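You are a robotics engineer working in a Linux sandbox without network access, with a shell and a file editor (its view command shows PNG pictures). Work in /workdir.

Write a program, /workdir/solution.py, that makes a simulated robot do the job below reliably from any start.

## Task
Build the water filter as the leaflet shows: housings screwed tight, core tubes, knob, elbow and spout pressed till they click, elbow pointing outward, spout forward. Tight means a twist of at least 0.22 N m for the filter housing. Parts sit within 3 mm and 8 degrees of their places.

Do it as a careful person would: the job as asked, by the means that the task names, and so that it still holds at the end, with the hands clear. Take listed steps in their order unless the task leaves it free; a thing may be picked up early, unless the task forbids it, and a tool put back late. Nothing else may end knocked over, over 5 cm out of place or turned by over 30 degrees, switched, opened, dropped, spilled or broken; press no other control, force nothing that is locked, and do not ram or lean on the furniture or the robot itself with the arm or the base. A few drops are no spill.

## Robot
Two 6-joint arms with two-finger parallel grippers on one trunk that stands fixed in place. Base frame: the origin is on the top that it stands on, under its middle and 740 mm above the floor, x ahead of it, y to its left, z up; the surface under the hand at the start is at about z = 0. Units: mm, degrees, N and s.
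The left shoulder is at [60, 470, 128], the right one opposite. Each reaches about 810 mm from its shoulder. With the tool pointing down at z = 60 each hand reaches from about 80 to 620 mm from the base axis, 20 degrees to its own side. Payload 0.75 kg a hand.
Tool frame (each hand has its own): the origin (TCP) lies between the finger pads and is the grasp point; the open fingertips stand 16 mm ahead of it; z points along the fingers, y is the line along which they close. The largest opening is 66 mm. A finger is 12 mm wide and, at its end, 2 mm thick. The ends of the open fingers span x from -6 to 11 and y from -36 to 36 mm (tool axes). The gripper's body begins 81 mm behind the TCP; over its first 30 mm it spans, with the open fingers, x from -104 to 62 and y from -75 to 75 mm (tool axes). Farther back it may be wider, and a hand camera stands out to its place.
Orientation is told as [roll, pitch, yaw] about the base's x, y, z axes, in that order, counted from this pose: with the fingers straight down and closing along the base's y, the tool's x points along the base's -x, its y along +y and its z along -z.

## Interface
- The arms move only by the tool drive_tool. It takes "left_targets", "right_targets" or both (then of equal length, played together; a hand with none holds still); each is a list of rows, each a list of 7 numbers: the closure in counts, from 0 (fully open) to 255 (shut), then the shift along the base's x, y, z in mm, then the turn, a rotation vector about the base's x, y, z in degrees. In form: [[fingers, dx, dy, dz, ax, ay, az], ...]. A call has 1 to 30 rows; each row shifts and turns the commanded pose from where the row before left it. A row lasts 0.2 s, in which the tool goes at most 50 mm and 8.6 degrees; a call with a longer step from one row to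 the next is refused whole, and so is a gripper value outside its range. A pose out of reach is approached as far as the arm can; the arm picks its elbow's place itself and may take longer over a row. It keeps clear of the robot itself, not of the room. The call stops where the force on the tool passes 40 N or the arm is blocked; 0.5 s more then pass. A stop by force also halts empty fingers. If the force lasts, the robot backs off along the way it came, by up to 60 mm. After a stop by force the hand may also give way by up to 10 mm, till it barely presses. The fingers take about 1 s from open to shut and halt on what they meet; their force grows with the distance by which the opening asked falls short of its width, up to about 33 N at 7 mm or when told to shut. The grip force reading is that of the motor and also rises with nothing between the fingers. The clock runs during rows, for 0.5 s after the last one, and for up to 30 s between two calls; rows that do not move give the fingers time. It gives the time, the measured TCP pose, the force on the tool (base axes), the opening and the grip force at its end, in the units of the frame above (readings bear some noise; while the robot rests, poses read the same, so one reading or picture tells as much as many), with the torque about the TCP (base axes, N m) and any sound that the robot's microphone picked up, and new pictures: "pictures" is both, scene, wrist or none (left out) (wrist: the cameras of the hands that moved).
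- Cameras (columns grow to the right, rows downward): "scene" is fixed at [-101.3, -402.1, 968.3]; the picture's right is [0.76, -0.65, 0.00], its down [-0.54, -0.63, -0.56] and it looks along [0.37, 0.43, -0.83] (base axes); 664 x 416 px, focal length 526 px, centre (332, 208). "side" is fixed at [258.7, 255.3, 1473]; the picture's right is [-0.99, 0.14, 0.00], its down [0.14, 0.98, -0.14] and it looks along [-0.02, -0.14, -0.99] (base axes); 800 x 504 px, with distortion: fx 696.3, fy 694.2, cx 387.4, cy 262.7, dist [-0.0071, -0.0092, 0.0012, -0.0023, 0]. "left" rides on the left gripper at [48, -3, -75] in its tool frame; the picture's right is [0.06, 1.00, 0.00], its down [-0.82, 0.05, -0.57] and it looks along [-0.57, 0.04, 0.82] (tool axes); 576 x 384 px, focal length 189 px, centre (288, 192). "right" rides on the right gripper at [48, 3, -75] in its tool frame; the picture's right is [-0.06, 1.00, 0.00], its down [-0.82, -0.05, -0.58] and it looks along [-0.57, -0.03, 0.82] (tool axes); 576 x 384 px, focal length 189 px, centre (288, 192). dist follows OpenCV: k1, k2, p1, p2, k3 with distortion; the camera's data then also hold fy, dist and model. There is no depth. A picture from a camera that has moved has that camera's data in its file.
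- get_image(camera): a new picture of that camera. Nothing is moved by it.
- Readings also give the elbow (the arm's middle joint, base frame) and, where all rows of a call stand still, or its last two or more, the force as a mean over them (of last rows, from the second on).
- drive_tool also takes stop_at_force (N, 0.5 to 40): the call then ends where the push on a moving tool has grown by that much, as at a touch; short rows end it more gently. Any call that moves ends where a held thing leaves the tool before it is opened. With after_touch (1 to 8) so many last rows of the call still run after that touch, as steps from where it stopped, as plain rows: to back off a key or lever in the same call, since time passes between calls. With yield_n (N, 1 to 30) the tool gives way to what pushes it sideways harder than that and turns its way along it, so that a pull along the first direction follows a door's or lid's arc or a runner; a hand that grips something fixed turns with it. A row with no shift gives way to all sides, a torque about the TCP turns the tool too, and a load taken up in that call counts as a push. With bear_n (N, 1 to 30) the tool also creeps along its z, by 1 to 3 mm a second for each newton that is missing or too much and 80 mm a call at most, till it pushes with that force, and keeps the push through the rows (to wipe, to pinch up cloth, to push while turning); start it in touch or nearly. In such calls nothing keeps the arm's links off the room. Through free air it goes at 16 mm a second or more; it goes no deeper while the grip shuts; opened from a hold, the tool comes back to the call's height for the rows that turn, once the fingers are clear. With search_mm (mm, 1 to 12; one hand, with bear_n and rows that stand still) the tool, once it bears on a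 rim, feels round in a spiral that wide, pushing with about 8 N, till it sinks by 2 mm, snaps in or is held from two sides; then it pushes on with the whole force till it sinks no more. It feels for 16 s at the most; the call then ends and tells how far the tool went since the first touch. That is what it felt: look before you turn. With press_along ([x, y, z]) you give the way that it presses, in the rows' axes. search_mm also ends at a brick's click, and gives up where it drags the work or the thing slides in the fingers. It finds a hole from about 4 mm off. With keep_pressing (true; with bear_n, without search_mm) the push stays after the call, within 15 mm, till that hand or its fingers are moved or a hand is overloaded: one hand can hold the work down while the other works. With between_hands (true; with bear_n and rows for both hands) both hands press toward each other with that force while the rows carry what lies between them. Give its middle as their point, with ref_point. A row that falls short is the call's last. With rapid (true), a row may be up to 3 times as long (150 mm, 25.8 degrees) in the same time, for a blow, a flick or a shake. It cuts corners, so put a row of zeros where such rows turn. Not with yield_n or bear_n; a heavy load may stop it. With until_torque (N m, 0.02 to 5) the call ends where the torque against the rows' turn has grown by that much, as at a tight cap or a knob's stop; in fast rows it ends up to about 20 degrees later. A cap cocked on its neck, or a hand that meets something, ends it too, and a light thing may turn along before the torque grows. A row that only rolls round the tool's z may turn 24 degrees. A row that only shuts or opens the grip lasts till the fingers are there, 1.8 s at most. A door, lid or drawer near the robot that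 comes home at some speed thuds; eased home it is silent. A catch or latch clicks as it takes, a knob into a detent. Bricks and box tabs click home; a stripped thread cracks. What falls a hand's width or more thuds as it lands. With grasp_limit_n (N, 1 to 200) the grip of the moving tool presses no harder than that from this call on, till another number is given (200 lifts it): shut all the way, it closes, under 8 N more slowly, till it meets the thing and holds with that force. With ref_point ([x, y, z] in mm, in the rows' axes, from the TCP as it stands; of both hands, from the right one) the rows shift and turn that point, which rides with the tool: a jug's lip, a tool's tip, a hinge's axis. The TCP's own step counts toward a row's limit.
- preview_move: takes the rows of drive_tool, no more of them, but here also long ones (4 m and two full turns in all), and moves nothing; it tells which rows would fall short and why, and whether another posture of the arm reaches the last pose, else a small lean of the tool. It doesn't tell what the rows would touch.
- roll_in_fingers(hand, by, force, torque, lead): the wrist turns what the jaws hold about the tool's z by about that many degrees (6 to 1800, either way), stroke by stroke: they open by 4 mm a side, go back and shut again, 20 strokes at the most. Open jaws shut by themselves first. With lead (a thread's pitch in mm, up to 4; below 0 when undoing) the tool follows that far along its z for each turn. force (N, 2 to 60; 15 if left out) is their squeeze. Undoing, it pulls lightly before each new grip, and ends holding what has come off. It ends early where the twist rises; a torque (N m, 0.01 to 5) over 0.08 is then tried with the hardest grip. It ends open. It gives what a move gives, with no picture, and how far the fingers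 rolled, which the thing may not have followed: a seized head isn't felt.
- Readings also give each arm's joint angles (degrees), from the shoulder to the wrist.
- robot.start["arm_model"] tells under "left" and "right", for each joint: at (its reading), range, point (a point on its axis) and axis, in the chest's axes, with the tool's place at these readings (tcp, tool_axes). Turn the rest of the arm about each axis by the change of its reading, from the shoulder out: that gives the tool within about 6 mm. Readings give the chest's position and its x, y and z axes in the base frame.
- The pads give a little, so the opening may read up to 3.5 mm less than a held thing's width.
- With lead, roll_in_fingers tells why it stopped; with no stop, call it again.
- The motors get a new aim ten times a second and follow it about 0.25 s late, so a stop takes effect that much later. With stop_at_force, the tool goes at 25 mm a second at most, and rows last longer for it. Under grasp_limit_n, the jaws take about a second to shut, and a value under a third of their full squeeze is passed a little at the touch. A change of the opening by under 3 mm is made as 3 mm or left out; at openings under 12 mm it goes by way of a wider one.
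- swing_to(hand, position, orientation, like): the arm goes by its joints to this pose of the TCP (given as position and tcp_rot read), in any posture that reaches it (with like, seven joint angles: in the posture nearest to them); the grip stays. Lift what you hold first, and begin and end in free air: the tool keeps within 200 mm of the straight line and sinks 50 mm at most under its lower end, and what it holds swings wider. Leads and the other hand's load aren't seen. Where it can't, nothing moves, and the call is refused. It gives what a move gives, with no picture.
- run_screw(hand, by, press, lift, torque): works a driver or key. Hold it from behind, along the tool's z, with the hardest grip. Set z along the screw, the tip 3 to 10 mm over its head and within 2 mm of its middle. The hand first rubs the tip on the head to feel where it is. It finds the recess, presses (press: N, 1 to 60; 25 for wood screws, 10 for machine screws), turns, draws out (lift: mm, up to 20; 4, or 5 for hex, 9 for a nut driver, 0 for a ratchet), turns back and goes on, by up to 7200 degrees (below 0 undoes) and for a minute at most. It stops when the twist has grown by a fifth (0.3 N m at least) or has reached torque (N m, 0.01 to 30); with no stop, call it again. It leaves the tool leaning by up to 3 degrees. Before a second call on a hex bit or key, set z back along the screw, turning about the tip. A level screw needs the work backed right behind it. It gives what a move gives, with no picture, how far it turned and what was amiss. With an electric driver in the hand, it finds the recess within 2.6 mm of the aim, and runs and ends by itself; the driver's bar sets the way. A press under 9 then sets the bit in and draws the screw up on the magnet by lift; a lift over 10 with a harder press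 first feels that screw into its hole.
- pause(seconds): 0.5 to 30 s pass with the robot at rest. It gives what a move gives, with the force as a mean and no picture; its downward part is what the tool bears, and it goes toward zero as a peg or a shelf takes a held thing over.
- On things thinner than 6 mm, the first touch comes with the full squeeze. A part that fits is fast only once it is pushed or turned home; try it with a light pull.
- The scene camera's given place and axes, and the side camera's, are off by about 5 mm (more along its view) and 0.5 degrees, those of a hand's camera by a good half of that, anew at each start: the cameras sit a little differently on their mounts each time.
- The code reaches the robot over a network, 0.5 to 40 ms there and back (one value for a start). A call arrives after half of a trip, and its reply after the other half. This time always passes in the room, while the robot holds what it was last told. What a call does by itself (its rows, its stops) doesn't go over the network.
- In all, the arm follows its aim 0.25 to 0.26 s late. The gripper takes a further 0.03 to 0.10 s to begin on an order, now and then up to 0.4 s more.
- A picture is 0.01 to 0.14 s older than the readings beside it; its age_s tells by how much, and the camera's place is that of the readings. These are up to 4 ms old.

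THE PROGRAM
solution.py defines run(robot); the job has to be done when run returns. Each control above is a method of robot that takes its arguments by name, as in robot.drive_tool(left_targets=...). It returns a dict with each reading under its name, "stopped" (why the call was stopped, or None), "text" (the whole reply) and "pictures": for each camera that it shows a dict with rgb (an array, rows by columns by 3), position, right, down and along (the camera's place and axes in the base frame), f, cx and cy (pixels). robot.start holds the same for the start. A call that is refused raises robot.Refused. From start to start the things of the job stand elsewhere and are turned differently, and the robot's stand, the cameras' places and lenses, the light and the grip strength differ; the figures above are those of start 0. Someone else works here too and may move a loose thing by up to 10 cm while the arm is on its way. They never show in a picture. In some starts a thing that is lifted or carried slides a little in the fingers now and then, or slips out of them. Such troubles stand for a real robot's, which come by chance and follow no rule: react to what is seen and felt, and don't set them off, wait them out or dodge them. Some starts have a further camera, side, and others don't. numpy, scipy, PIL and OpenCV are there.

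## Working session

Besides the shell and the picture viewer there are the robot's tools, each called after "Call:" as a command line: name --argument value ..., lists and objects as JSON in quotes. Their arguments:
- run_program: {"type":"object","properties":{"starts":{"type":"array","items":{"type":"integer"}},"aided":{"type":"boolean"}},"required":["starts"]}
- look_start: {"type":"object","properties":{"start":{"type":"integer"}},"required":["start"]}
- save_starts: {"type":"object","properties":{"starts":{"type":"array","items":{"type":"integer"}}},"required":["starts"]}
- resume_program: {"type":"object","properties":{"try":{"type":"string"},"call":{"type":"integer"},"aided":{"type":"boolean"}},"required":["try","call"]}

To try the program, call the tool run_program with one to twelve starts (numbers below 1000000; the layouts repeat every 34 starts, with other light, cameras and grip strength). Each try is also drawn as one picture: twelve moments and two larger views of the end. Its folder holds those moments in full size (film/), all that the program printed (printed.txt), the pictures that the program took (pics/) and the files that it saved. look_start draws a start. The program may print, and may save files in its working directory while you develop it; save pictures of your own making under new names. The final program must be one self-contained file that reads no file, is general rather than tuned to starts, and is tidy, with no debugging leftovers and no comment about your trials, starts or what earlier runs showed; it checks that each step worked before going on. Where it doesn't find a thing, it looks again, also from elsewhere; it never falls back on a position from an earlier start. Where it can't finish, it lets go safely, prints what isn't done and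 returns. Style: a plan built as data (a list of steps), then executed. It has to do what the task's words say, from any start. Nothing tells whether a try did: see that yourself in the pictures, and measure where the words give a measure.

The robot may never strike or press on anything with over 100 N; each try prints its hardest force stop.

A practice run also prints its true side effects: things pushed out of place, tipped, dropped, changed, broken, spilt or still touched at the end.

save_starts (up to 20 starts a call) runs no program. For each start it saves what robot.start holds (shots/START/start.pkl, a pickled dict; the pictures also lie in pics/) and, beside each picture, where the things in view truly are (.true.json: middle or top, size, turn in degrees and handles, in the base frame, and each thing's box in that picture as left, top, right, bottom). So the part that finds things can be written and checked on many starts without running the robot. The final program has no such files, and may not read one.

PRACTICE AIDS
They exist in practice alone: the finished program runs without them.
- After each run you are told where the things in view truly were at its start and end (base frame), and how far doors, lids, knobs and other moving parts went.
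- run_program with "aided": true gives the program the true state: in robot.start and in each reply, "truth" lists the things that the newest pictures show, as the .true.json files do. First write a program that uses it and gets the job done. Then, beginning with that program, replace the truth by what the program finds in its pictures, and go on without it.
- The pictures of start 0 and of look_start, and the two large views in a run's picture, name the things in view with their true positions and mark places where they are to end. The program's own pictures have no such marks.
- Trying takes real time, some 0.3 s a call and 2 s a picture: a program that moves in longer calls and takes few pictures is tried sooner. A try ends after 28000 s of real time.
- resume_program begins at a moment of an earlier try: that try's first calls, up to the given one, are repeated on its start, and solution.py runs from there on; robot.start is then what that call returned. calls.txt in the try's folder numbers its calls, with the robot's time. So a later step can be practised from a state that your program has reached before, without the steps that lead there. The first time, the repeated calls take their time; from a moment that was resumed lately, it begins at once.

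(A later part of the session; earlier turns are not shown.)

```bash
cd /workdir && cat src/head.py src/kin.py src/shapes.py src/parts.py
```

```text
"""Builds the water filter with two arms, guided by the hand cameras."""
import copy
import itertools
from contextlib import suppress
from dataclasses import dataclass, field

import cv2
import numpy as np
from scipy.spatial.transform import Rotation

# ---------------------------------------------------------------- geometry (mm and degrees)

HANDS = ("left", "right")
EX, EY, EZ = np.eye(3)
TOOL_DOWN = np.diag([-1.0, 1.0, -1.0])


def unit(v):
    v = np.asarray(v, float)
    return v / max(np.linalg.norm(v), 1e-12)


def rot(vector):
    """Rotation matrix of a rotation vector in radians."""
    x, y, z = vector
    angle = np.sqrt(x * x + y * y + z * z)
    if angle < 1e-12:
        return np.eye(3)
    k = np.array([[0, -z, y], [z, 0, -x], [-y, x, 0]]) / angle
    return np.eye(3) + np.sin(angle) * k + (1 - np.cos(angle)) * (k @ k)


def turn(axis, degrees):
    return rot(unit(axis) * np.radians(degrees))


def rotvec(matrix):
    return Rotation.from_matrix(matrix).as_rotvec()


def pose(R=np.eye(3), p=(0, 0, 0)):
    T = np.eye(4)
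    T[:3, :3], T[:3, 3] = R, p
    return T


def at(x, y, z=0.0):
    return pose(p=(x, y, z))


def spun(degrees):
    return pose(turn(EZ, degrees))


def inv(T):
    return pose(T[:3, :3].T, -T[:3, :3].T @ T[:3, 3])


def apply(T, points):
    return np.asarray(points, float) @ T[:3, :3].T + T[:3, 3]


def wrap(degrees):
    return (degrees + 180.0) % 360.0 - 180.0


def angle(a, b):
    return np.degrees(np.arccos(np.clip(unit(a) @ unit(b), -1, 1)))


def heading(v):
    return np.degrees(np.arctan2(v[1], v[0]))


def nudged(T, x, about=(0, 0, 0)):
    """T shifted by x[:3] and turned by x[3:] (base axes) about one of its own points."""
    R, point = rot(np.radians(x[3:])), apply(T, about)
    return pose(R @ T[:3, :3], R @ (T[:3, 3] - point) + point + x[:3])


def difference(A, B, about=(0, 0, 0)):
    """The nudge that takes B to A."""
    return np.r_[apply(A, about) - apply(B, about), np.degrees(rotvec(A[:3, :3] @ B[:3, :3].T))]


def hand_pose(p, azimuth=0.0, tilt=0.0, spin=0.0):
    """A tool pose: fingers down, then leant by tilt so that they point toward the azimuth."""
    return pose(turn(EZ, azimuth) @ turn(EY, -tilt) @ TOOL_DOWN @ turn(EZ, spin), p)


class Kinematics:
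    """Closed-form model of one arm. Joint angles are in degrees, with the right arm's signs."""

    def __init__(self, start, hand):
        model = start["arm_model"][hand]
        points = np.array(model["point"], float)
        self.sign = np.array([1, 1, 1, 1, 1, 1.0]) if hand == "right" else np.array([-1, 1, 1, -1, 1, -1.0])
        self.shoulder = points[1] + np.round(start["chest position"])
        self.upper = np.linalg.norm(points[3] - points[1])
        self.fore = np.linalg.norm(points[5] - points[3])
        self.hand = np.linalg.norm(np.array(model["tcp"]) - points[5])
        up, angles = points[3] - points[1], model["at"]
        self.crank = np.degrees(np.arctan2(up @ turn(EZ, angles[0] * self.sign[0]) @ EX, up[2])) - angles[1]
        self.limits = np.sort(np.delete(np.array(model["range"], float), 2, 0) * self.sign[:, None], axis=1)

    def chain(self, q):
        """Tool pose, and a point on each joint's axis with that axis."""
        yaw = turn(EZ, q[0])
        elbow = self.shoulder + yaw @ turn(EY, q[1] + self.crank) @ EZ * self.upper
        fore = yaw @ turn(EY, q[1] + q[2]) @ turn(EZ, q[3])
        wrist = elbow + fore[:, 2] * self.fore
        R = fore @ turn(EY, q[4]) @ turn(EZ, q[5])
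        points = np.array([self.shoulder, self.shoulder, elbow, wrist, wrist, wrist])
        axes = np.array([EZ, yaw[:, 1], yaw[:, 1], fore[:, 2], fore[:, 1], R[:, 2]])
        return pose(R, wrist + R[:, 2] * self.hand), points, axes

    def elbow(self, q):
        """Where the elbow is, for each of many joint poses."""
        yaw, lean = np.radians(q[:, 0]), np.radians(q[:, 1] + self.crank)
        return self.shoulder + self.upper * np.c_[np.sin(lean) * np.cos(yaw), np.sin(lean) * np.sin(yaw), np.cos(lean)]

    def forward(self, q):
        return self.chain(q)[0]

    def jacobian(self, q):
        """Tool motion (mm and radians) for each radian of each joint."""
        T, points, axes = self.chain(q)
        return np.vstack([np.cross(axes, T[:3, 3] - points).T, axes.T])

    def inverse(self, T):
        """Elbow-up joint angles for one or many tool poses; beyond the arm's length, those of a straight arm."""
        R = T[..., :3, :3]
        d = T[..., :3, 3] - R[..., 2] * self.hand - self.shoulder
        c = np.clip((np.sum(d * d, -1) - self.upper ** 2 - self.fore ** 2) / (2 * self.upper * self.fore), -1, 1)
        bend, yaw = np.arccos(c), np.arctan2(d[..., 1], d[..., 0])
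        lean = np.arctan2(np.hypot(d[..., 0], d[..., 1]), d[..., 2])
        lean = lean - np.arctan2(self.fore * np.sin(bend), self.upper + self.fore * c)
        pitch = lean + bend
        z = np.stack([np.sin(pitch) * np.cos(yaw), np.sin(pitch) * np.sin(yaw), np.cos(pitch)], -1)
        y = np.stack([-np.sin(yaw), np.cos(yaw), 0 * yaw], -1)
        W = np.stack([np.cross(y, z), y, z], -2) @ R
        q = np.stack([yaw, lean, bend, np.arctan2(W[..., 1, 2], W[..., 0, 2]), np.arccos(np.clip(W[..., 2, 2], -1, 1)),
                      np.arctan2(W[..., 2, 1], -W[..., 2, 0])], -1)
        return np.degrees(q) + self.crank * np.array([0, -1, 1, 0, 0, 0])


# ---------------------------------------------------------------- solids and bodies

class Tube:
    """A cylinder along its frame's z, hollow if bore > 0. Colours are relative to the table's.
    Pictures are searched for its edges if it has edges, and for more than its outline if it has creases."""

    def __init__(self, radius, z0, z1, colour, bore=0.0, frame=np.eye(4), inside=None, side=None, edges=True, creases=True):
        self.radius, self.z0, self.z1, self.bore, self.frame = radius, z0, z1, bore, frame
        self.edges, self.creases = edges, creases
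        self.colour = np.array(colour, float)
        self.side = self.colour if side is None else np.array(side, float)
        self.inside = 0.3 * self.colour if inside is None else np.array(inside, float)
        self.centre = apply(frame, (0, 0, (z0 + z1) / 2))
        self.reach = np.hypot(radius, (z1 - z0) / 2)
        self.back = inv(frame)

    def cast(self, o, d):
        """Distance, colour and normal where each ray first meets the solid."""
        n = len(d)
        best, colour, normal = np.full(n, np.inf), np.zeros((n, 3)), np.zeros((n, 3))
        a = d[:, 0] ** 2 + d[:, 1] ** 2 + 1e-12
        b = o[0] * d[:, 0] + o[1] * d[:, 1]
        for r, way, tint in ((self.radius, -1, self.side), (self.bore, 1, self.inside)):
            if r > 0:
                root = b * b - a * (o[0] ** 2 + o[1] ** 2 - r * r)
                t = (-b + way * np.sqrt(np.maximum(root, 0))) / a
                z = o[2] + t * d[:, 2]
                hit = (root > 0) & (t > 0) & (z >= self.z0) & (z <= self.z1) & (t < best)
                best[hit], colour[hit] = t[hit], tint
                normal[hit, :2] = -way * (o[:2] + t[hit, None] * d[hit, :2]) / r
        if not self.z0 <= o[2] <= self.z1:
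            z, up = (self.z1, 1) if o[2] > self.z1 else (self.z0, -1)
            t = (z - o[2]) / np.where(np.abs(d[:, 2]) < 1e-9, 1e-9, d[:, 2])
            r = np.hypot(o[0] + t * d[:, 0], o[1] + t * d[:, 1])
            hit = (t > 0) & (r <= self.radius) & (r >= self.bore) & (t < best)
            best[hit], colour[hit], normal[hit] = t[hit], self.colour, (0, 0, up)
        return best, colour, normal

    def outline(self, eye, step):
        """Points on the solid's possible edges as seen from eye, with the edges' directions."""
        points, ways = [], []
        for r in (self.radius, self.bore):
            if r > 0:
                a = np.linspace(0, 2 * np.pi, int(np.clip(2 * np.pi * r / step, 10, 90)), endpoint=False)
                for z in (self.z0, self.z1):
                    points.append(np.c_[r * np.cos(a), r * np.sin(a), np.full(len(a), z)])
                    ways.append(np.c_[-np.sin(a), np.cos(a), 0 * a])
        far, count = np.hypot(eye[0], eye[1]), int(np.clip((self.z1 - self.z0) / step, 0, 50))
        if far > self.radius and count:
            z = self.z0 + (np.arange(count) + 0.5) / count * (self.z1 - self.z0)
            for way in (-1, 1):
                a = np.arctan2(eye[1], eye[0]) + way * np.arccos(self.radius / far)
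                points.append(np.c_[np.full(count, self.radius * np.cos(a)), np.full(count, self.radius * np.sin(a)), z])
                ways.append(np.tile(EZ, (count, 1)))
        return np.vstack(points), np.vstack(ways)

    def gap(self, p):
        """Distance of points from the solid; below zero inside. Only a thin ring counts as hollow."""
        r = np.hypot(p[:, 0], p[:, 1])
        across = np.maximum(r - self.radius, self.bore - r) if self.bore > 4 * (self.z1 - self.z0) else r - self.radius
        out = np.c_[across, np.maximum(self.z0 - p[:, 2], p[:, 2] - self.z1)]
        return np.linalg.norm(np.maximum(out, 0), axis=1) + np.minimum(out.max(1), 0)


class Box:
    """A block between two corners of its frame."""

    def __init__(self, low, high, colour, frame=np.eye(4), edges=True):
        self.low, self.high, self.colour = np.array(low, float), np.array(high, float), np.array(colour, float)
        self.frame, self.back, self.edges, self.creases = frame, inv(frame), edges, True
        self.centre = apply(frame, (self.low + self.high) / 2)
        self.reach = np.linalg.norm(self.high - self.low) / 2

    def cast(self, o, d):
        d = np.where(np.abs(d) < 1e-9, 1e-9, d)
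        a, b = (self.low - o) / d, (self.high - o) / d
        near = np.minimum(a, b)
        t, face = near.max(1), near.argmax(1)
        t = np.where((t > 0) & (t <= np.maximum(a, b).min(1)), t, np.inf)
        return t, np.tile(self.colour, (len(d), 1)), -np.eye(3)[face] * np.sign(d)

    def outline(self, eye, step):
        points, ways = [], []
        for axis in range(3):
            count = int(min((self.high[axis] - self.low[axis]) / step, 60))
            for first in (self.low, self.high):
                for second in (self.low, self.high):
                    p = np.tile(first, (count, 1))
                    p[:, axis - 1] = second[axis - 1]
                    p[:, axis] = np.linspace(self.low[axis], self.high[axis], 2 * count + 1)[1::2]
                    points.append(p)
                    ways.append(np.tile(np.eye(3)[axis], (count, 1)))
        return np.vstack(points), np.vstack(ways)

    def gap(self, p):
        out = np.maximum(self.low - p, p - self.high)
        return np.linalg.norm(np.maximum(out, 0), axis=1) + np.minimum(out.max(1), 0)


def rod(a, b, radius, colour):
    """A solid cylinder from a to b."""
    z = unit(np.subtract(b, a))
    x = unit(np.cross(EY if abs(z[1]) < 0.9 else EX, z))
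    return Tube(radius, 0, np.linalg.norm(np.subtract(b, a)), colour, frame=pose(np.c_[x, np.cross(z, x), z], a))


class Body:
    """A rigid thing made of solids, with its pose T in the robot's base frame."""

    def __init__(self, name, solids, T=None):
        self.name, self.solids, self.T = name, solids, T
        self.centre = np.mean([s.centre for s in solids], axis=0)
        self.reach = max(np.linalg.norm(s.centre - self.centre) + s.reach for s in solids)

    def moved(self, T):
        other = copy.copy(self)
        other.T = T
        return other

    def outline(self, eye, step):
        """Edge points and directions in the body's frame, and the solid that each belongs to."""
        eye = apply(inv(self.T), eye)
        points, ways, owner = [], [], []
        for index, solid in enumerate(self.solids):
            if solid.edges:
                near = apply(solid.back, eye)
                p, w = solid.outline(near, step * max(np.linalg.norm(eye - solid.centre), 40))
                points.append(apply(solid.frame, p))
                ways.append(w @ solid.frame[:3, :3].T)
                owner.append(np.full(len(p), index))
        return np.vstack(points), np.vstack(ways), np.concatenate(owner)

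    def gap(self, points, within=1e4):
        """Distance of points from the body; it is exact only where it is less than within."""
        local, least = apply(inv(self.T), points), np.full(len(points), 1e4)
        for solid in self.solids:
            away = local - solid.centre
            near = np.flatnonzero(np.einsum("ij,ij->i", away, away) < (solid.reach + within) ** 2)
            if len(near):
                least[near] = np.minimum(least[near], solid.gap(apply(solid.back, local[near])))
        return least


def cast(bodies, eye, rays):
    """Distance, shaded colour and index of the body that each ray meets first; -1 is the table."""
    depth = np.where(rays[:, 2] < -1e-3, eye[2] / np.maximum(-rays[:, 2], 1e-3), 1e5)
    colour, who = np.ones((len(rays), 3)), np.full(len(rays), -1)

    def grazing(centre, reach, among):
        to = centre - eye
        along = rays[among] @ to
        return among[(to @ to - along ** 2 < reach ** 2) & (along > -reach)]

    for index, body in enumerate(bodies):
        near = grazing(apply(body.T, body.centre), body.reach, np.arange(len(rays)))
        for solid in body.solids if len(near) else ():
            some = grazing(apply(body.T, solid.centre), solid.reach, near)
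            if len(some):
                F = body.T @ solid.frame
                t, tint, normal = solid.cast((eye - F[:3, 3]) @ F[:3, :3], rays[some] @ F[:3, :3])
                hit = np.isfinite(t) & ((t < depth[some]) | (who[some] < 0))
                some = some[hit]
                depth[some], who[some] = t[hit], index
                colour[some] = tint[hit] * (0.64 + 0.36 * np.clip(normal[hit] @ F[2, :3], -0.4, 1))[:, None]
    return depth, colour, who


# ---------------------------------------------------------------- the filter's parts

WHITE, GREY, BLACK, CHROME = (1.44, 1.4, 1.36), (0.84, 0.84, 0.87), (0.3, 0.3, 0.32), (0.7, 0.7, 0.72)
BLUE, GREEN, RED, YELLOW = (0.32, 0.55, 1.05), (0.45, 0.9, 0.57), (1.15, 0.39, 0.36), (1.3, 1.02, 0.34)
ORANGE, WOOD, GLASS = (1.28, 0.58, 0.32), (1.05, 0.8, 0.55), (0.7, 0.81, 0.88)

BASE_TOP, BOSS_TOP, PORT_TOP, PIN_TOP, TUBE_TOP = 29.0, 44.9, 58.0, 39.5, 137.0
BOSSES = {"sediment": (-85.0, 18.3), "carbon": (0.0, 18.3), "mineral": (85.0, 18.3)}
INLET, OUTLET, PIN = (-142.8, 18.3), (142.8, 18.3), (-142.6, -37.7)
RACK_TOP, RACK_PEG = 8.0, (45.0, 105.0)
RACK_RINGS = [(-42.4, y, 16.0) for y in (-95.0, 0.0, 95.0)]
RACK_TUBES = [(45.0, y, RACK_TOP) for y in (-110.0, -55.0, 0.0)]


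def is_shiny(solid):
    return np.array_equal(solid.colour, CHROME)


def base_solids():
    solids = [Box((-163.6, -61.4, 3), (163.6, 61.4, BASE_TOP), WHITE)]
    for x, y in BOSSES.values():
        solids += [Tube(23.25, BASE_TOP, BOSS_TOP, WHITE, 19.45, at(x, y), inside=(0.5,) * 3, side=(1.8, 1.75, 1.7)),
                   Tube(11.1, BASE_TOP, BOSS_TOP, GREY, 5.3, at(x, y), side=(0.45,) * 3),
                   Tube(19.45, BASE_TOP, BASE_TOP + 0.2, BLACK, 0, at(x, y), edges=False)]
    for x, y in (INLET, OUTLET):
        solids += [Tube(13.3, BASE_TOP, PORT_TOP, GREY, 8.4, at(x, y)),
                   Tube(8.4, BASE_TOP, BASE_TOP + 0.2, BLACK, 0, at(x, y), edges=False)]
    for x, colour in ((0.0, BLACK), (85.0, GREEN)):
        solids.append(Box((x - 31.8, -49.6, BASE_TOP), (x + 31.8, -27.8, BASE_TOP + 0.1), colour))
    return solids + [Tube(3, BASE_TOP, PIN_TOP, GREY, 0, at(*PIN), edges=False)]


def rack_solids():
    solids = [Box((-80.3, -139.8, 0), (80.3, 139.8, RACK_TOP), WOOD),
              Tube(12.7, RACK_TOP, 17, WOOD, 0, at(*RACK_PEG))]
    for x, y, z in RACK_RINGS:
        solids += [Box((x - 33, y + d - 3, RACK_TOP), (x + 33, y + d + 3, z), WOOD) for d in (-12, 12)]
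    return solids + [Tube(11.8, RACK_TOP, 26, WOOD, 6.4, at(x, y)) for x, y, _ in RACK_TUBES]


def leaflet_solids():
    return [Box((0, -215, -4), (305, 215, 0), WHITE, pose(turn(EY, -58), (0, 0, 5))),
            Box((10, -215, 0), (170, 215, 4), WHITE, edges=False)]


def leaflet_back():
    return Box((0, -215, -150), (305, 215, 0), WHITE, leaflet_solids()[0].frame)


def cartridge_solids(colour):
    return [Tube(18.3, 0, 70, colour, 5.8)] + [Tube(18.5, z, z + 3.5, GREY, 18.3) for z in (2.5, 64)]


def spout_solids():
    bends = [(0, 0, 18), (0, 0, 98), (4.5, 0, 109), (14, 0, 116), (36.5, 0, 117), (48.5, 0, 107), (50, 0, 96)]
    return [Tube(16.9, 0, 18, CHROME)] + [rod(a, b, 4.7, CHROME) for a, b in zip(bends, bends[1:])]


def lying(length, radius):
    return pose(turn(EY, 90), (-length / 2, 0, radius))


def upturned(length):
    return pose(turn(EX, 180), (0, 0, length))


def spout_lying(side):
    return pose(turn(EY, 97) @ turn(EZ, 90 * side), (-55, 0, 18.5))


@dataclass
class Grip:
    """A pinch across a part's axis. Tilts are those of the fingers from that axis; depth is how far the tips overlap."""
    height: float
    width: float
    depth: float
    tilts: tuple
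    cost: float = 0.0
    aside: float = 0.0
    lying: bool = False


@dataclass
class Kind:
    """A sort of part: its shape about its own z, how it may rest on a top, how it is held, and where fingertips press it.
    A tall one's turn does not show from close by."""
    name: str
    solids: list
    rests: list
    grips: list
    thumb: Grip = None
    round: bool = True
    stands: bool = True
    tall: bool = False
    grasps: object = field(default=None, repr=False)


UPRIGHT, THUMB_GAP = np.eye(4), 4.0
STEEP, ACROSS = (0, 10, -10, 20, -20, 30, -30, 40, -40, 50, -50), (30, -30, 45, -45, 60, -60, 75, -75, 90, -90)


def across(height, width, depth, cost, tilts=ACROSS):
    return Grip(height, width, depth, tilts, cost, lying=True)


def thumb(height, opening, tilts=STEEP[:7]):
    return Grip(height + THUMB_GAP, opening, 0, tilts)


KINDS = {kind.name: kind for kind in [
    Kind("ring", [Tube(29, 0, 5, ORANGE, 23.8)], [UPRIGHT],
         [Grip(3.7, 6, 2, STEEP[:7], aside=aside) for aside in (26.4, -26.4)], thumb(5, 52, STEEP[:5])),
    Kind("tube", [Tube(4.9, 0, 108, GREY)], [lying(108, 5)],
         [Grip(66, 10, 16, (0, 10, 20, 30)), across(70, 10, 3, 3)], thumb(108, 0), stands=False),
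    *[Kind(name + " cartridge", cartridge_solids(colour), [UPRIGHT, lying(70, 18.5)],
           [Grip(55, 37, 14, STEEP), across(45, 37, 10, 3)], thumb(70, 24))
      for name, colour in (("white", WHITE), ("black", BLACK), ("green", GREEN))],
    Kind("disc", [Tube(21, 0, 3.6, BLUE, 5.4), Tube(11, 3.6, 16, BLUE, 5.4)], [UPRIGHT],
         [Grip(11, 22, 5, STEEP), Grip(12, 22, 4, STEEP, 0.5)], thumb(3.6, 30)),
    Kind("housing", [Tube(28.5, 0, 15, WHITE, 24), Tube(26, 15, 106.5, GLASS), Tube(28.2, 106.5, 114.5, WHITE)],
         [lying(114.5, 28.5), UPRIGHT],
         [Grip(110, 57, 14, (0, 10, -10, 20, 30)), Grip(110, 57, 14, (-20, -30), 1.5),
          across(72, 56, 12, 1), across(92, 56, 12, 1), across(52, 56, 12, 3, ACROSS[4:]), across(32, 56, 12, 5, ACROSS[4:])]),
    *[Kind(name, [Tube(7.85, 0, 16, colour, creases=False)], [UPRIGHT, lying(16, 8)],
           [Grip(12.5, 16, 4, STEEP), across(12.5, 16, 3, 3)], thumb(16, 0, STEEP[:3]))
      for name, colour in (("strainer", YELLOW), ("valve", RED))],
    Kind("knob", [Tube(13.1, 0, 15.4, BLACK)], [UPRIGHT],
         [Grip(9.5, 26, 6, STEEP), Grip(11, 26, 4.5, STEEP, 0.5)], thumb(15.4, 0)),
    Kind("elbow", [Tube(17.7, 0, 12.1, WHITE), Tube(11, 12.1, 25.2, WHITE), rod((0, 0, 19.6), (33.8, 0, 19.6), 3.8, WHITE)],
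         [UPRIGHT], [Grip(8, 35, 5, STEEP), Grip(9, 35, 3.5, STEEP, 0.5)], thumb(25.2, 0), round=False),
    Kind("spout", spout_solids(), [spout_lying(1), spout_lying(-1), UPRIGHT],
         [Grip(11, 34, 6, (30, 40, 50)), Grip(33, 9.5, 8, (30, 40, 50), 2.5), Grip(85, 9.5, 16, STEEP[:9], 6),
          *[across(height, 9.5, 8, 2, (45, 60, 75, 90)) for height in (40, 55, 70)],
          *[across(height, 9.5, 8, 5, (-75, -90)) for height in (45, 65)]], thumb(18, 22, (30, 40, 50)), round=False, tall=True),
]}


class Part(Body):
    def __init__(self, kind, T=None):
        super().__init__(kind.name, kind.solids, T)
        self.kind, self.seat = kind, None
```

```bash
cd /workdir && cat src/view.py src/arm.py
```

```text
# ---------------------------------------------------------------- pictures and edge fitting

def camera_pose(picture):
    axes = np.array([picture["right"], picture["down"], picture["along"]], float).T
    return pose(Rotation.from_matrix(axes).as_matrix(), picture["position"])


class View:
    """A picture without distortion, scaled so that the table is (1, 1, 1), with its camera's pose T."""

    def __init__(self, picture, T=None, white=(1.0, 1.0, 1.0)):
        self.f, self.middle = float(picture["f"]), np.array([picture["cx"], picture["cy"]], float) - 0.5
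        self.T = camera_pose(picture) if T is None else T
        rgb = np.ascontiguousarray(picture["rgb"])
        if picture.get("dist") is not None:
            lens = np.array([[self.f, 0, self.middle[0]], [0, picture.get("fy", self.f), self.middle[1]], [0, 0, 1]])
            square = lens.copy()
            square[1, 1] = self.f
            rgb = cv2.undistort(rgb, lens, np.array(picture["dist"], float), None, square)
        self.white = np.array(white, np.float32)
        self.image = cv2.GaussianBlur(rgb.astype(np.float32), (0, 0), 0.6) / self.white
        self.usable = np.zeros(rgb.shape[:2], np.uint8)
        self.usable[2:-2, 2:-2] = 1

    @property
    def eye(self):
        return self.T[:3, 3]

    def balance(self, white):
        self.image, self.white = self.image * (self.white / white).astype(np.float32), np.array(white, np.float32)

    def blurred(self, pixels):
        other = copy.copy(self)
        other.image = cv2.GaussianBlur(self.image, (0, 0), pixels)
        return other

    def textured(self):
        """The picture with a fourth channel, which is 1 where it is smooth and 0.7 where it is not."""
        grey = self.image.mean(-1)
        broad = cv2.GaussianBlur(grey, (0, 0), 2.5)
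        detail = np.abs(cv2.GaussianBlur(grey, (0, 0), 0.7) - broad) / np.maximum(broad, 0.5)
        return np.dstack([self.image, 1 - np.minimum(6 * cv2.GaussianBlur(detail, (0, 0), 1.5), 0.3)])

    def pixels(self, local):
        return self.middle + self.f * local[..., :2] / np.maximum(local[..., 2:], 1.0)

    def project(self, points):
        return self.pixels((np.asarray(points, float) - self.eye) @ self.T[:3, :3])

    def rays(self, pixels):
        d = np.c_[(pixels - self.middle) / self.f, np.ones(len(pixels))] @ self.T[:3, :3].T
        return d / np.linalg.norm(d, axis=1, keepdims=True)

    def on_plane(self, pixels, z):
        d = self.rays(np.atleast_2d(np.asarray(pixels, float)))
        return self.eye + d * ((z - self.eye[2]) / np.minimum(d[:, 2:], -1e-3))

    def sees(self, pixels):
        h, w = self.usable.shape
        u, v = np.rint(np.clip(pixels[..., 0], 0, w - 1)), np.rint(np.clip(pixels[..., 1], 0, h - 1))
        return self.usable[v.astype(int), u.astype(int)] > 0

    def colours(self, pixels):
        flat = np.clip(pixels.reshape(-1, 2), -5, 5000).astype(np.float32)
        grid = np.zeros((-(-max(len(flat), 1) // 1024) * 1024, 2), np.float32)
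        grid[:len(flat)] = flat
        out = cv2.remap(self.image, grid.reshape(-1, 1024, 2), None, cv2.INTER_LINEAR, borderMode=cv2.BORDER_REPLICATE)
        return out.reshape(-1, 3)[:len(flat)].reshape(*pixels.shape[:-1], 3)


def peaks(profiles, shifts, preference=1.0):
    """Place and height of the best peak of each column; the rows are half a pixel apart."""
    inner = profiles[1:-1]
    worth = np.minimum(inner, 2.0) * ((inner >= profiles[:-2]) & (inner > profiles[2:])) * preference
    row, column = worth.argmax(0) + 1, np.arange(profiles.shape[1])
    a, b, c = (profiles[row + k, column] for k in (-1, 0, 1))
    return shifts[row] + 0.25 * np.clip((a - c) / np.minimum(a - 2 * b + c, -1e-6), -1, 1), b * (worth.max(0) > 0)


class Edges:
    """The edges of one body that a view should show, with the change of colour expected across each."""

    def __init__(self, view, body, others=(), spacing=2.5, stride=1.0):
        self.view, self.body, self.stride = view, body, stride
        points, ways, owner = body.outline(view.eye, spacing / view.f)
        world = apply(body.T, points)
        pixels = view.project(world)
        along = view.project(world + 0.2 * ways @ body.T[:3, :3].T) - pixels
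        keep = view.sees(pixels) & ((world - view.eye) @ view.T[:3, 2] > 15) & (np.abs(along).sum(1) > 1e-4)
        points, owner, world, pixels, along = points[keep], owner[keep], world[keep], pixels[keep], along[keep]
        normal = np.c_[-along[:, 1], along[:, 0]] / np.linalg.norm(along, axis=1, keepdims=True)
        n, scene = len(points), [body, *others]
        offsets = np.array([-0.1, 0.1, -1.3, 1.3])[:, None, None]
        depth, colour, who = cast(scene, view.eye, view.rays((pixels + offsets * normal).reshape(-1, 2)))
        depth, colour, who = depth.reshape(4, n), np.minimum(colour, 255 / view.white).reshape(4, n, 3), who.reshape(4, n)
        far = np.linalg.norm(world - view.eye, axis=1)
        radius = np.array([getattr(s, "radius", 0.0) for s in body.solids])[owner]
        slack = 1.0 + 0.004 * far + 1.3 * np.sqrt(0.2 * radius * far / view.f)
        mine = ((np.abs(depth[:2] - far) < slack) & (who[:2] == 0)).any(0) & (depth[:2].min(0) > far - slack)
        fine, change = colour[1] - colour[0], colour[3] - colour[2]
        size = np.linalg.norm(change, axis=1)
        plain = (size > 0.17) & (np.sum(fine * change, axis=1) > 0.4 * size ** 2)
        rim = (who[0] != who[1]) | (np.abs(depth[0] - depth[1]) > 2 * slack + 2)
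        shiny = np.array([is_shiny(solid) for solid in body.solids])[owner]
        vague = rim & (shiny | ((size < 0.4) & (np.ptp(change, axis=1) < 0.12) & (colour[2].min(1) > 0.6)))
        size[vague], change[vague] = 0.25, 0.25 / np.sqrt(3)
        normal[vague & (depth[1] < depth[0])] *= -1
        keep = mine & (vague | (plain & ~shiny)) & (rim | np.array([solid.creases for solid in body.solids])[owner])
        self.points, self.normal, self.owner, self.size = points[keep], normal[keep], owner[keep], size[keep]
        self.change, self.unknown = change[keep] / size[keep, None], vague[keep]
        self.found, self.weight = pixels[keep], np.zeros(keep.sum())

    def __len__(self):
        return len(self.points)

    def strength(self, pixels):
        """How well the picture shows the expected step at these pixels (edges on the last axis but one)."""
        beyond = self.view.colours(pixels + self.stride * self.normal)
        step = beyond - self.view.colours(pixels - self.stride * self.normal)
        signed = np.sum(step * self.change, axis=-1)
        signed -= 0.5 * np.linalg.norm(step - signed[..., None] * self.change, axis=-1)
        if self.unknown.any():
            some = self.unknown
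            outside = pixels[..., some, None, :] + self.normal[some, None] * (self.stride + np.array([[1.2], [2.6]]))
            rough = np.linalg.norm(self.view.colours(outside) - beyond[..., some, None, :], axis=-1).max(-1)
            signed[..., some] = np.linalg.norm(step[..., some, :], axis=-1) - 0.02 - rough
        return signed / (0.1 + 0.3 * self.size) * self.view.sees(pixels)

    def support(self, poses):
        """Share of the edges that the picture shows, for each of several poses of the body."""
        if not len(self):
            return np.zeros(len(poses))
        poses = inv(self.view.T) @ np.asarray(poses)
        local = self.points @ poses[:, :3, :3].transpose(0, 2, 1) + poses[:, None, :3, 3]
        return np.clip(self.strength(self.view.pixels(local)), -0.3, 1).mean(1)

    def match(self, T, width):
        """Look across each edge for its place in the picture, with the body at T."""
        if not len(self):
            return
        pixels = self.view.project(apply(T, self.points))
        shifts = np.arange(-width - 0.5, width + 0.75, 0.5)
        profile = self.strength(pixels + shifts[:, None, None] * self.normal)
        shift, height = peaks(profile, shifts, np.exp(-0.5 * (shifts[1:-1, None] / width) ** 2))
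        self.found, self.weight = pixels + shift[:, None] * self.normal, np.clip((height - 0.15) / 0.6, 0, 1)

    def misses(self, T, camera=None):
        """Pixel distance of each matched edge from the model's, with the body at T."""
        relative = inv(self.view.T if camera is None else camera) @ T
        return np.sum((self.view.pixels(apply(relative, self.points)) - self.found) * self.normal, axis=1)

    def agreement(self, T, slack):
        return float(np.sum(np.minimum(2 * self.weight, 1) * (np.abs(self.misses(T)) < slack)))


def solve(misses, weights, x, prior, scale, rounds=3):
    """Robust Gauss-Newton: make misses(x) small, with x known to within prior of zero."""
    x, known = np.array(x, float), np.diag(1.0 / np.asarray(prior, float) ** 2)
    steps = np.diag(np.minimum(np.asarray(prior, float), 1.0) * 1e-3)
    r = misses(x)
    J = np.array([(misses(x + s) - r) / s.sum() for s in steps]).T
    for _ in range(rounds):
        w = weights / (1 + (r / scale) ** 2) ** 2
        information = (J.T * w) @ J + known
        change = -np.linalg.solve(information, J.T @ (w * r) + known @ x)
        x, r = x + change, r + J @ change
    return x, information


def fit(views, body, others, prior, begin=None, widths=(4, 2.5, 1.5, 1.5), place=None, slack=1.0):
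    """Refine a body's pose on the edges in the views. Returns the pose, and the count of edges that agree and in all."""
    place = place or (lambda x: nudged(body.T, x, body.centre))
    x = np.zeros(len(prior)) if begin is None else begin
    for turn_index, width in enumerate(widths):
        if turn_index != len(widths) - 1:
            sets = [e for e in (Edges(v, body.moved(place(x)), others) for v in views) if len(e)]
        if not sets:
            return body.T, 0.0, 0
        for edges in sets:
            edges.match(place(x), width)
        x, _ = solve(lambda y: np.concatenate([e.misses(place(y)) for e in sets]),
                     np.concatenate([e.weight for e in sets]), x, prior, 0.6 * width, 4)
    return place(x), sum(e.agreement(place(x), slack) for e in sets), sum(len(e) for e in sets)


# ---------------------------------------------------------------- the arms

PAD_X, FINGERTIP, FULL_OPENING, TOUCH = 3.0, 16.0, 66.0, 6.0
STIFFNESS = np.array([90.0, 165.0, 180.0, 22.0, 55.0, 12.0])
JITTER = np.array([0.08, 0.1, 0.1, 0.12, 0.12, 0.12])
LOWEST, HIGHEST = np.array([-170, -98, 24, -110, 12, -166]), np.array([170, 66, 170, 110, 121, 166])


class Interrupted(Exception):
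    """The robot ended a move early."""


def hand_spheres(opening):
    """Spheres (x, y, z, radius) in the tool frame that cover the fingers and then the hand."""
    finger = []
    for z in (15.0, 10.0, 3.0, -6.0, -18.0, -33.0, -50.0, -68.0):
        back = min(FINGERTIP - z, 66) / 66
        radius = 1.0 + 4.0 * back
        for x in np.linspace(-0.5 - 21 * back, 7.4 + 12 * back, 3):
            finger += [(x, opening / 2 + y, z, radius) for y in (radius + 5 * back ** 2, 1 + 25 * back)]
    finger = np.array(finger)
    bar = [(x, y, -92, 23) for x in (-8, 8) for y in (-60, -40, -20, 0, 20, 40, 60)]
    rest = [(54, 0, -83, 25), (-92, 0, -120, 36), (-55, 0, -125, 22), (0, 0, -130, 42), (0, 0, -165, 42), (0, 0, -200, 45)]
    return np.vstack([finger, finger * (1, -1, 1, 1), bar, rest])


def reading(reply, hand):
    return pose(Rotation.from_euler("xyz", reply[hand + "_tcp_rot"], degrees=True).as_matrix() @ TOOL_DOWN,
                reply[hand + "_position"])


class Arm:
    """Moves one soft arm to true poses: it allows for the joints' offsets, sag and friction, and learns the latter."""

    def __init__(self, robot, hand):
        self.robot, self.hand, self.reply = robot, hand, robot.start
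        self.kin = Kinematics(robot.start, hand)
        self.side = np.sign(self.kin.shoulder[1])
        self.offset, self.learnt = np.zeros(6), {1: np.zeros(6), -1: np.zeros(6)}
        self.aim = reading(robot.start, hand)
        self.mount = inv(self.aim) @ camera_pose(robot.start["pictures"][hand])
        self.closure, self.heard, self.shunned = 0.0, "", []
        self.part, self.grip, self.pinch, self.carried = None, None, None, None

    @property
    def q(self):
        return self.kin.inverse(reading(self.reply, self.hand)) + self.offset

    @property
    def T(self):
        return self.kin.forward(self.q)

    @property
    def width(self):
        return self.reply[self.hand + "_width"]

    def within(self, q, slack=0.0):
        """The nearest joint pose that is inside the ranges."""
        return np.clip(q, LOWEST + self.offset - slack, HIGHEST + self.offset + slack)

    def allows(self, q, slack=0.0):
        return np.all(q == self.within(q, slack), axis=-1)

    def body(self):
        """The moving links, as they stand."""
        q = self.q
        T, points, _ = self.kin.chain(q)
        knee = self.kin.shoulder + turn(EZ, q[0]) @ turn(EY, q[1]) @ EZ * 300
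        solids = [rod(points[0], knee, 25, BLACK), rod(knee, points[2], 42, BLACK), rod(points[2], points[3], 34, BLACK),
                  Tube(44, -235, -111, BLACK, 0, T), Box((-30, -80, -111), (64, 80, -50), BLACK, T),
                  Box((-125, -28, -150), (-30, 28, -88), BLACK, T), Box((-14, -50, -50), (18, 50, 18), BLACK, T)]
        return Body(self.hand + " arm", solids, np.eye(4))

    def lag(self, q, way):
        """How far each joint's command has to lead to move it that way (+1 or -1), or to hold it (0)."""
        lever = self.kin.upper * np.sin(np.radians(q[1] + self.kin.crank)) + self.kin.fore * np.sin(np.radians(q[1] + q[2]))
        up = np.array([0.11, 0.6 - 0.0018 * lever, 0.1, 0.21, 0.17, 0.18]) + self.learnt[1]
        down = np.array([-0.11, -0.45 - 0.0041 * lever, -0.75, -0.21, -0.3, -0.18]) + self.learnt[-1]
        return (up + down) / 2 + way * (up - down) / 2

    def learn(self, way, before):
        """Correct the friction bands from where a free move came to rest."""
        q = self.q
        lag = self.kin.inverse(self.aim) + self.offset - q
        moved = way * (q - before) > 0.15
        beyond = np.maximum(lag - self.lag(q, 1), 0) + np.minimum(lag - self.lag(q, -1), 0)
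        error = np.clip(np.where(moved, lag - self.lag(q, way), beyond), -1.5, 1.5)
        gain = np.where(np.abs(error) > 0.4, 0.7, 0.35)
        for edge in (1, -1):
            share = np.where(np.where(moved, way, np.sign(beyond)) == edge, 1.0, 0.4)
            self.learnt[edge] = np.clip(self.learnt[edge] + error * gain * share, -1.2, 1.2)

    def note(self, reply):
        self.reply = reply
        self.heard += "".join(line for line in reply["text"].split("\n") if line.startswith("heard"))
        told = [l for l in reply["text"].split("\n") if not l.startswith(("left", "right", "chest", "t:", "stops so", "picture"))]  # dbg
        if told: trace("TOLD", *told)  # dbg
        if "commanded pose is now the measured one" in reply["text"]:
            self.aim = reading(reply, self.hand)
        return reply

    def drive(self, rows, **options):
        reply = self.robot.drive_tool(**{self.hand + "_targets": rows}, **options)
        for row in rows:
            self.aim = nudged(self.aim, np.array(row[1:]))
        return self.note(reply)

    def play(self, commands, picture=False, still=0):
        """Send joint commands as rows, and then some rows that stand still."""
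        rows, aim = [], self.aim
        for q in commands:
            T = self.kin.forward(self.within(q, 4) - self.offset)
            step, aim = difference(T, aim), T
            count = int(max(np.linalg.norm(step[:3]) / 48, np.linalg.norm(step[3:]) / 8.4)) + 1
            rows += [[self.closure, *(step / count).tolist()]] * count
        rows += [[self.closure] + [0.0] * 6] * still
        for first in range(0, len(rows), 30):
            some = rows[first:first + 30]
            shown = "wrist" if picture and first + 30 >= len(rows) else "none"
            reply = self.drive(some, pictures=shown)
            if reply["stopped"]:
                raise Interrupted(reply["stopped"])
            if "out of reach" in reply["text"]:
                self.aim = self.kin.forward(self.q - self.offset + self.lag(self.q, 0))
                raise Interrupted("a pose was out of reach")

    def reaches(self, path):
        """Whether the robot would let the arm pass through some joint poses."""
        poses = [self.aim] + [self.kin.forward(q - self.offset) for q in path[::-len(path) // 30][::-1]]
        rows = [[self.closure, *difference(B, A).tolist()] for A, B in zip(poses, poses[1:])]
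        return "fall short" not in self.robot.preview_move(**{self.hand + "_targets": rows})["text"]

    def swing(self, T):
        """Go by the joints to a pose as it is read."""
        angles = Rotation.from_matrix(T[:3, :3] @ TOOL_DOWN).as_euler("xyz", degrees=True)
        reply = self.robot.swing_to(hand=self.hand, position=T[:3, 3].tolist(), orientation=angles.tolist(),
                                    like=self.reply[self.hand + "_joint angles"])
        self.aim = T
        self.note(reply)

    def resync(self):
        """Command the present aim outright, since rows only add to it and their sum drifts."""
        before = self.T  # dbg
        with suppress(self.robot.Refused):
            self.swing(self.aim)
        trace("resync", self.hand, difference(self.T, before)[:3], self.learnt[1], self.learnt[-1])  # dbg

    def follow(self, path, picture=False, free=True):
        """Pass through joint poses, taking up each joint's friction before it has to move or turn back."""
        commands, last, way, turned_at = [], self.q, np.zeros(6), self.q
        for index, q in enumerate(path):
            change = q - last
            ahead = path[min(index + 2, len(path) - 1)] - last
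            new = np.where(np.abs(change) > 0.08, np.sign(change), np.where(np.abs(ahead) > 0.12, np.sign(ahead), way))
            if index == 0 or new[1] != way[1]:
                commands.append(last + self.lag(last, new))
            turned_at = np.where(new != way, last, turned_at)
            commands.append(q + self.lag(q, new))
            last, way = q, new
        self.play(commands, picture, still=int(picture))
        if free:
            self.learn(way, turned_at)

    def line(self, goal, step=20.0, start=None):
        """Joint poses along the straight way to a tool pose."""
        T = self.T if start is None else start
        change = difference(goal, T)
        count = int(max(np.linalg.norm(change[:3]) / step, np.linalg.norm(change[3:]) / 7)) + 1
        return [self.kin.inverse(nudged(T, change * k / count)) for k in range(1, count + 1)]

    def nudge(self, goal, point, tolerance, free=True):
        """One small step toward a tool pose, with the joints that bring a point of the tool there most surely."""
        q, T = self.q, self.T
        J = np.radians(self.kin.jacobian(q))
        J = np.vstack([J[:3] + np.cross(J[3:].T, T[:3, :3] @ point).T, np.degrees(J[3:])]) / tolerance[:, None]
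        wanted, options = difference(goal, T, point) / tolerance, []
        for chosen in itertools.product((0, 1), repeat=6):
            A = J * chosen
            change = np.linalg.solve(A.T @ A + 0.05 * np.eye(6), A.T @ wanted)
            options.append((np.sum((A @ change - wanted) ** 2) + 0.6 * np.sum((A * JITTER) ** 2) + 1e3 * (not any(chosen)), change))
        change = min(options, key=lambda option: option[0])[1]
        way = np.sign(change) * (np.abs(change) > 1e-6)
        self.play([q + self.lag(q, way), q + change + self.lag(q, way)])
        if free:
            self.learn(way, q)

    def settle(self, goal, point=(0, 0, 0), across=0.6, height=1.5, lean=0.8, tries=5):
        """Nudge until a point of the tool is where the goal has it. Returns the distance that is left."""
        tolerance = np.array([across, across, height, lean, lean, 2 * lean])
        for attempt in range(tries + 1):
            error = difference(goal, self.T, point)
            trace("settle", attempt, error)  # dbg
            scaled = error / tolerance / (1 + 0.15 * attempt)
            if attempt == tries or max(np.hypot(*scaled[:2]), np.abs(scaled[2:]).max()) < 1:
                return np.linalg.norm(error[:3])
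            self.nudge(goal, point, tolerance)

    def sink(self, goal, point):
        """Go down toward a tool pose in small steps, each from where the last one ended, so that no force builds up.
        Returns how far above the goal a point of the tool has come to rest."""
        above, stalls, lead = difference(self.T, goal, point)[2], 0, 0.0
        while above > 0.8 and stalls < (2 if self.reply[self.hand + "_contact_force"][2] > TOUCH else 5):
            self.nudge(at(0, 0, max(above - 3, -0.3) - lead) @ goal, point, np.array([0.6, 0.6, 0.8, 0.8, 0.8, 1.6]), free=False)
            before, above = above, difference(self.T, goal, point)[2]
            stalls = stalls + 1 if before - above < 0.6 else 0
            lead = lead + 1.5 if stalls else max(lead - (before - above), 0)
            trace("sink", difference(self.T, goal, point), self.reply[self.hand + "_contact_force"])  # dbg
        return above

    def push(self, goal, force, point=(0, 0, 0), rows=4):
        """Lean toward a tool pose and beyond it, so that a point of the tool would press there with a force (N, base axes)."""
        start, q = self.q, self.kin.inverse(goal)
        torque = self.kin.jacobian(q).T @ np.r_[force, np.cross(goal[:3, :3] @ point, force)] / 1000
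        change = q + np.degrees(torque / STIFFNESS) - start
        lead = self.lag(q, np.clip(change / 0.3, -1, 1))
        now = self.kin.inverse(self.aim) + self.offset - lead - start
        done = np.clip(now @ change / max(change @ change, 1e-6), 0, 1)
        self.play([start + lead + change * share for share in np.linspace(done, 1, rows + 1)], still=1)

    def relax(self):
        """Let the arm rest where it is, pressing on nothing."""
        self.play([self.q + self.lag(self.q, 0)])

    def open_to(self, opening):
        """Set the opening for the rows to come."""
        self.closure = float(np.clip(255 * (1 - opening / FULL_OPENING), 0, 255))

    def fingers(self, opening, picture=False):
        self.open_to(opening)
        self.play([], picture, still=2)

    def rub(self, point, reach):
        """Zigzag a point of the tool over a patch with the waist and the wrist, while it goes on pressing."""
        q, middle = self.q, self.kin.inverse(self.aim) + self.offset
        J = np.radians(self.kin.jacobian(q))
        levers = np.linalg.norm((J[:3] + np.cross(J[3:].T, self.T[:3, :3] @ point).T)[:2], axis=0)
        middle[0] = q[0] + self.lag(q, 0)[0]
        commands = np.tile(middle, (int(11 * reach) + 2, 1))
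        commands[:-2, 0] += np.linspace(-1, 1, len(commands) - 2) * (reach / levers[0] + 0.15)
        commands[:-2, 4] += np.resize([1, 1, 0, -1, -1, 0], len(commands) - 2) * (reach / max(levers[4], 2) + 0.24 + 0.08 * levers[4])
        self.play(commands)

    def roll(self, degrees, pace, **options):
        """Turn the tool about its own z by so many degrees a row. Returns whether a torque stopped it."""
        count = int(np.ceil(abs(degrees) / pace))
        row = [self.closure, 0.0, 0.0, 0.0, *(self.aim[:3, 2] * degrees / count).tolist()]
        return bool(self.drive([row] * count, **options)["stopped"])

    def twist(self):
        """The torque with which the tool turns something about its z."""
        return -float(np.dot(self.reply[self.hand + "_wrist_torque"], self.T[:3, 2]))
```

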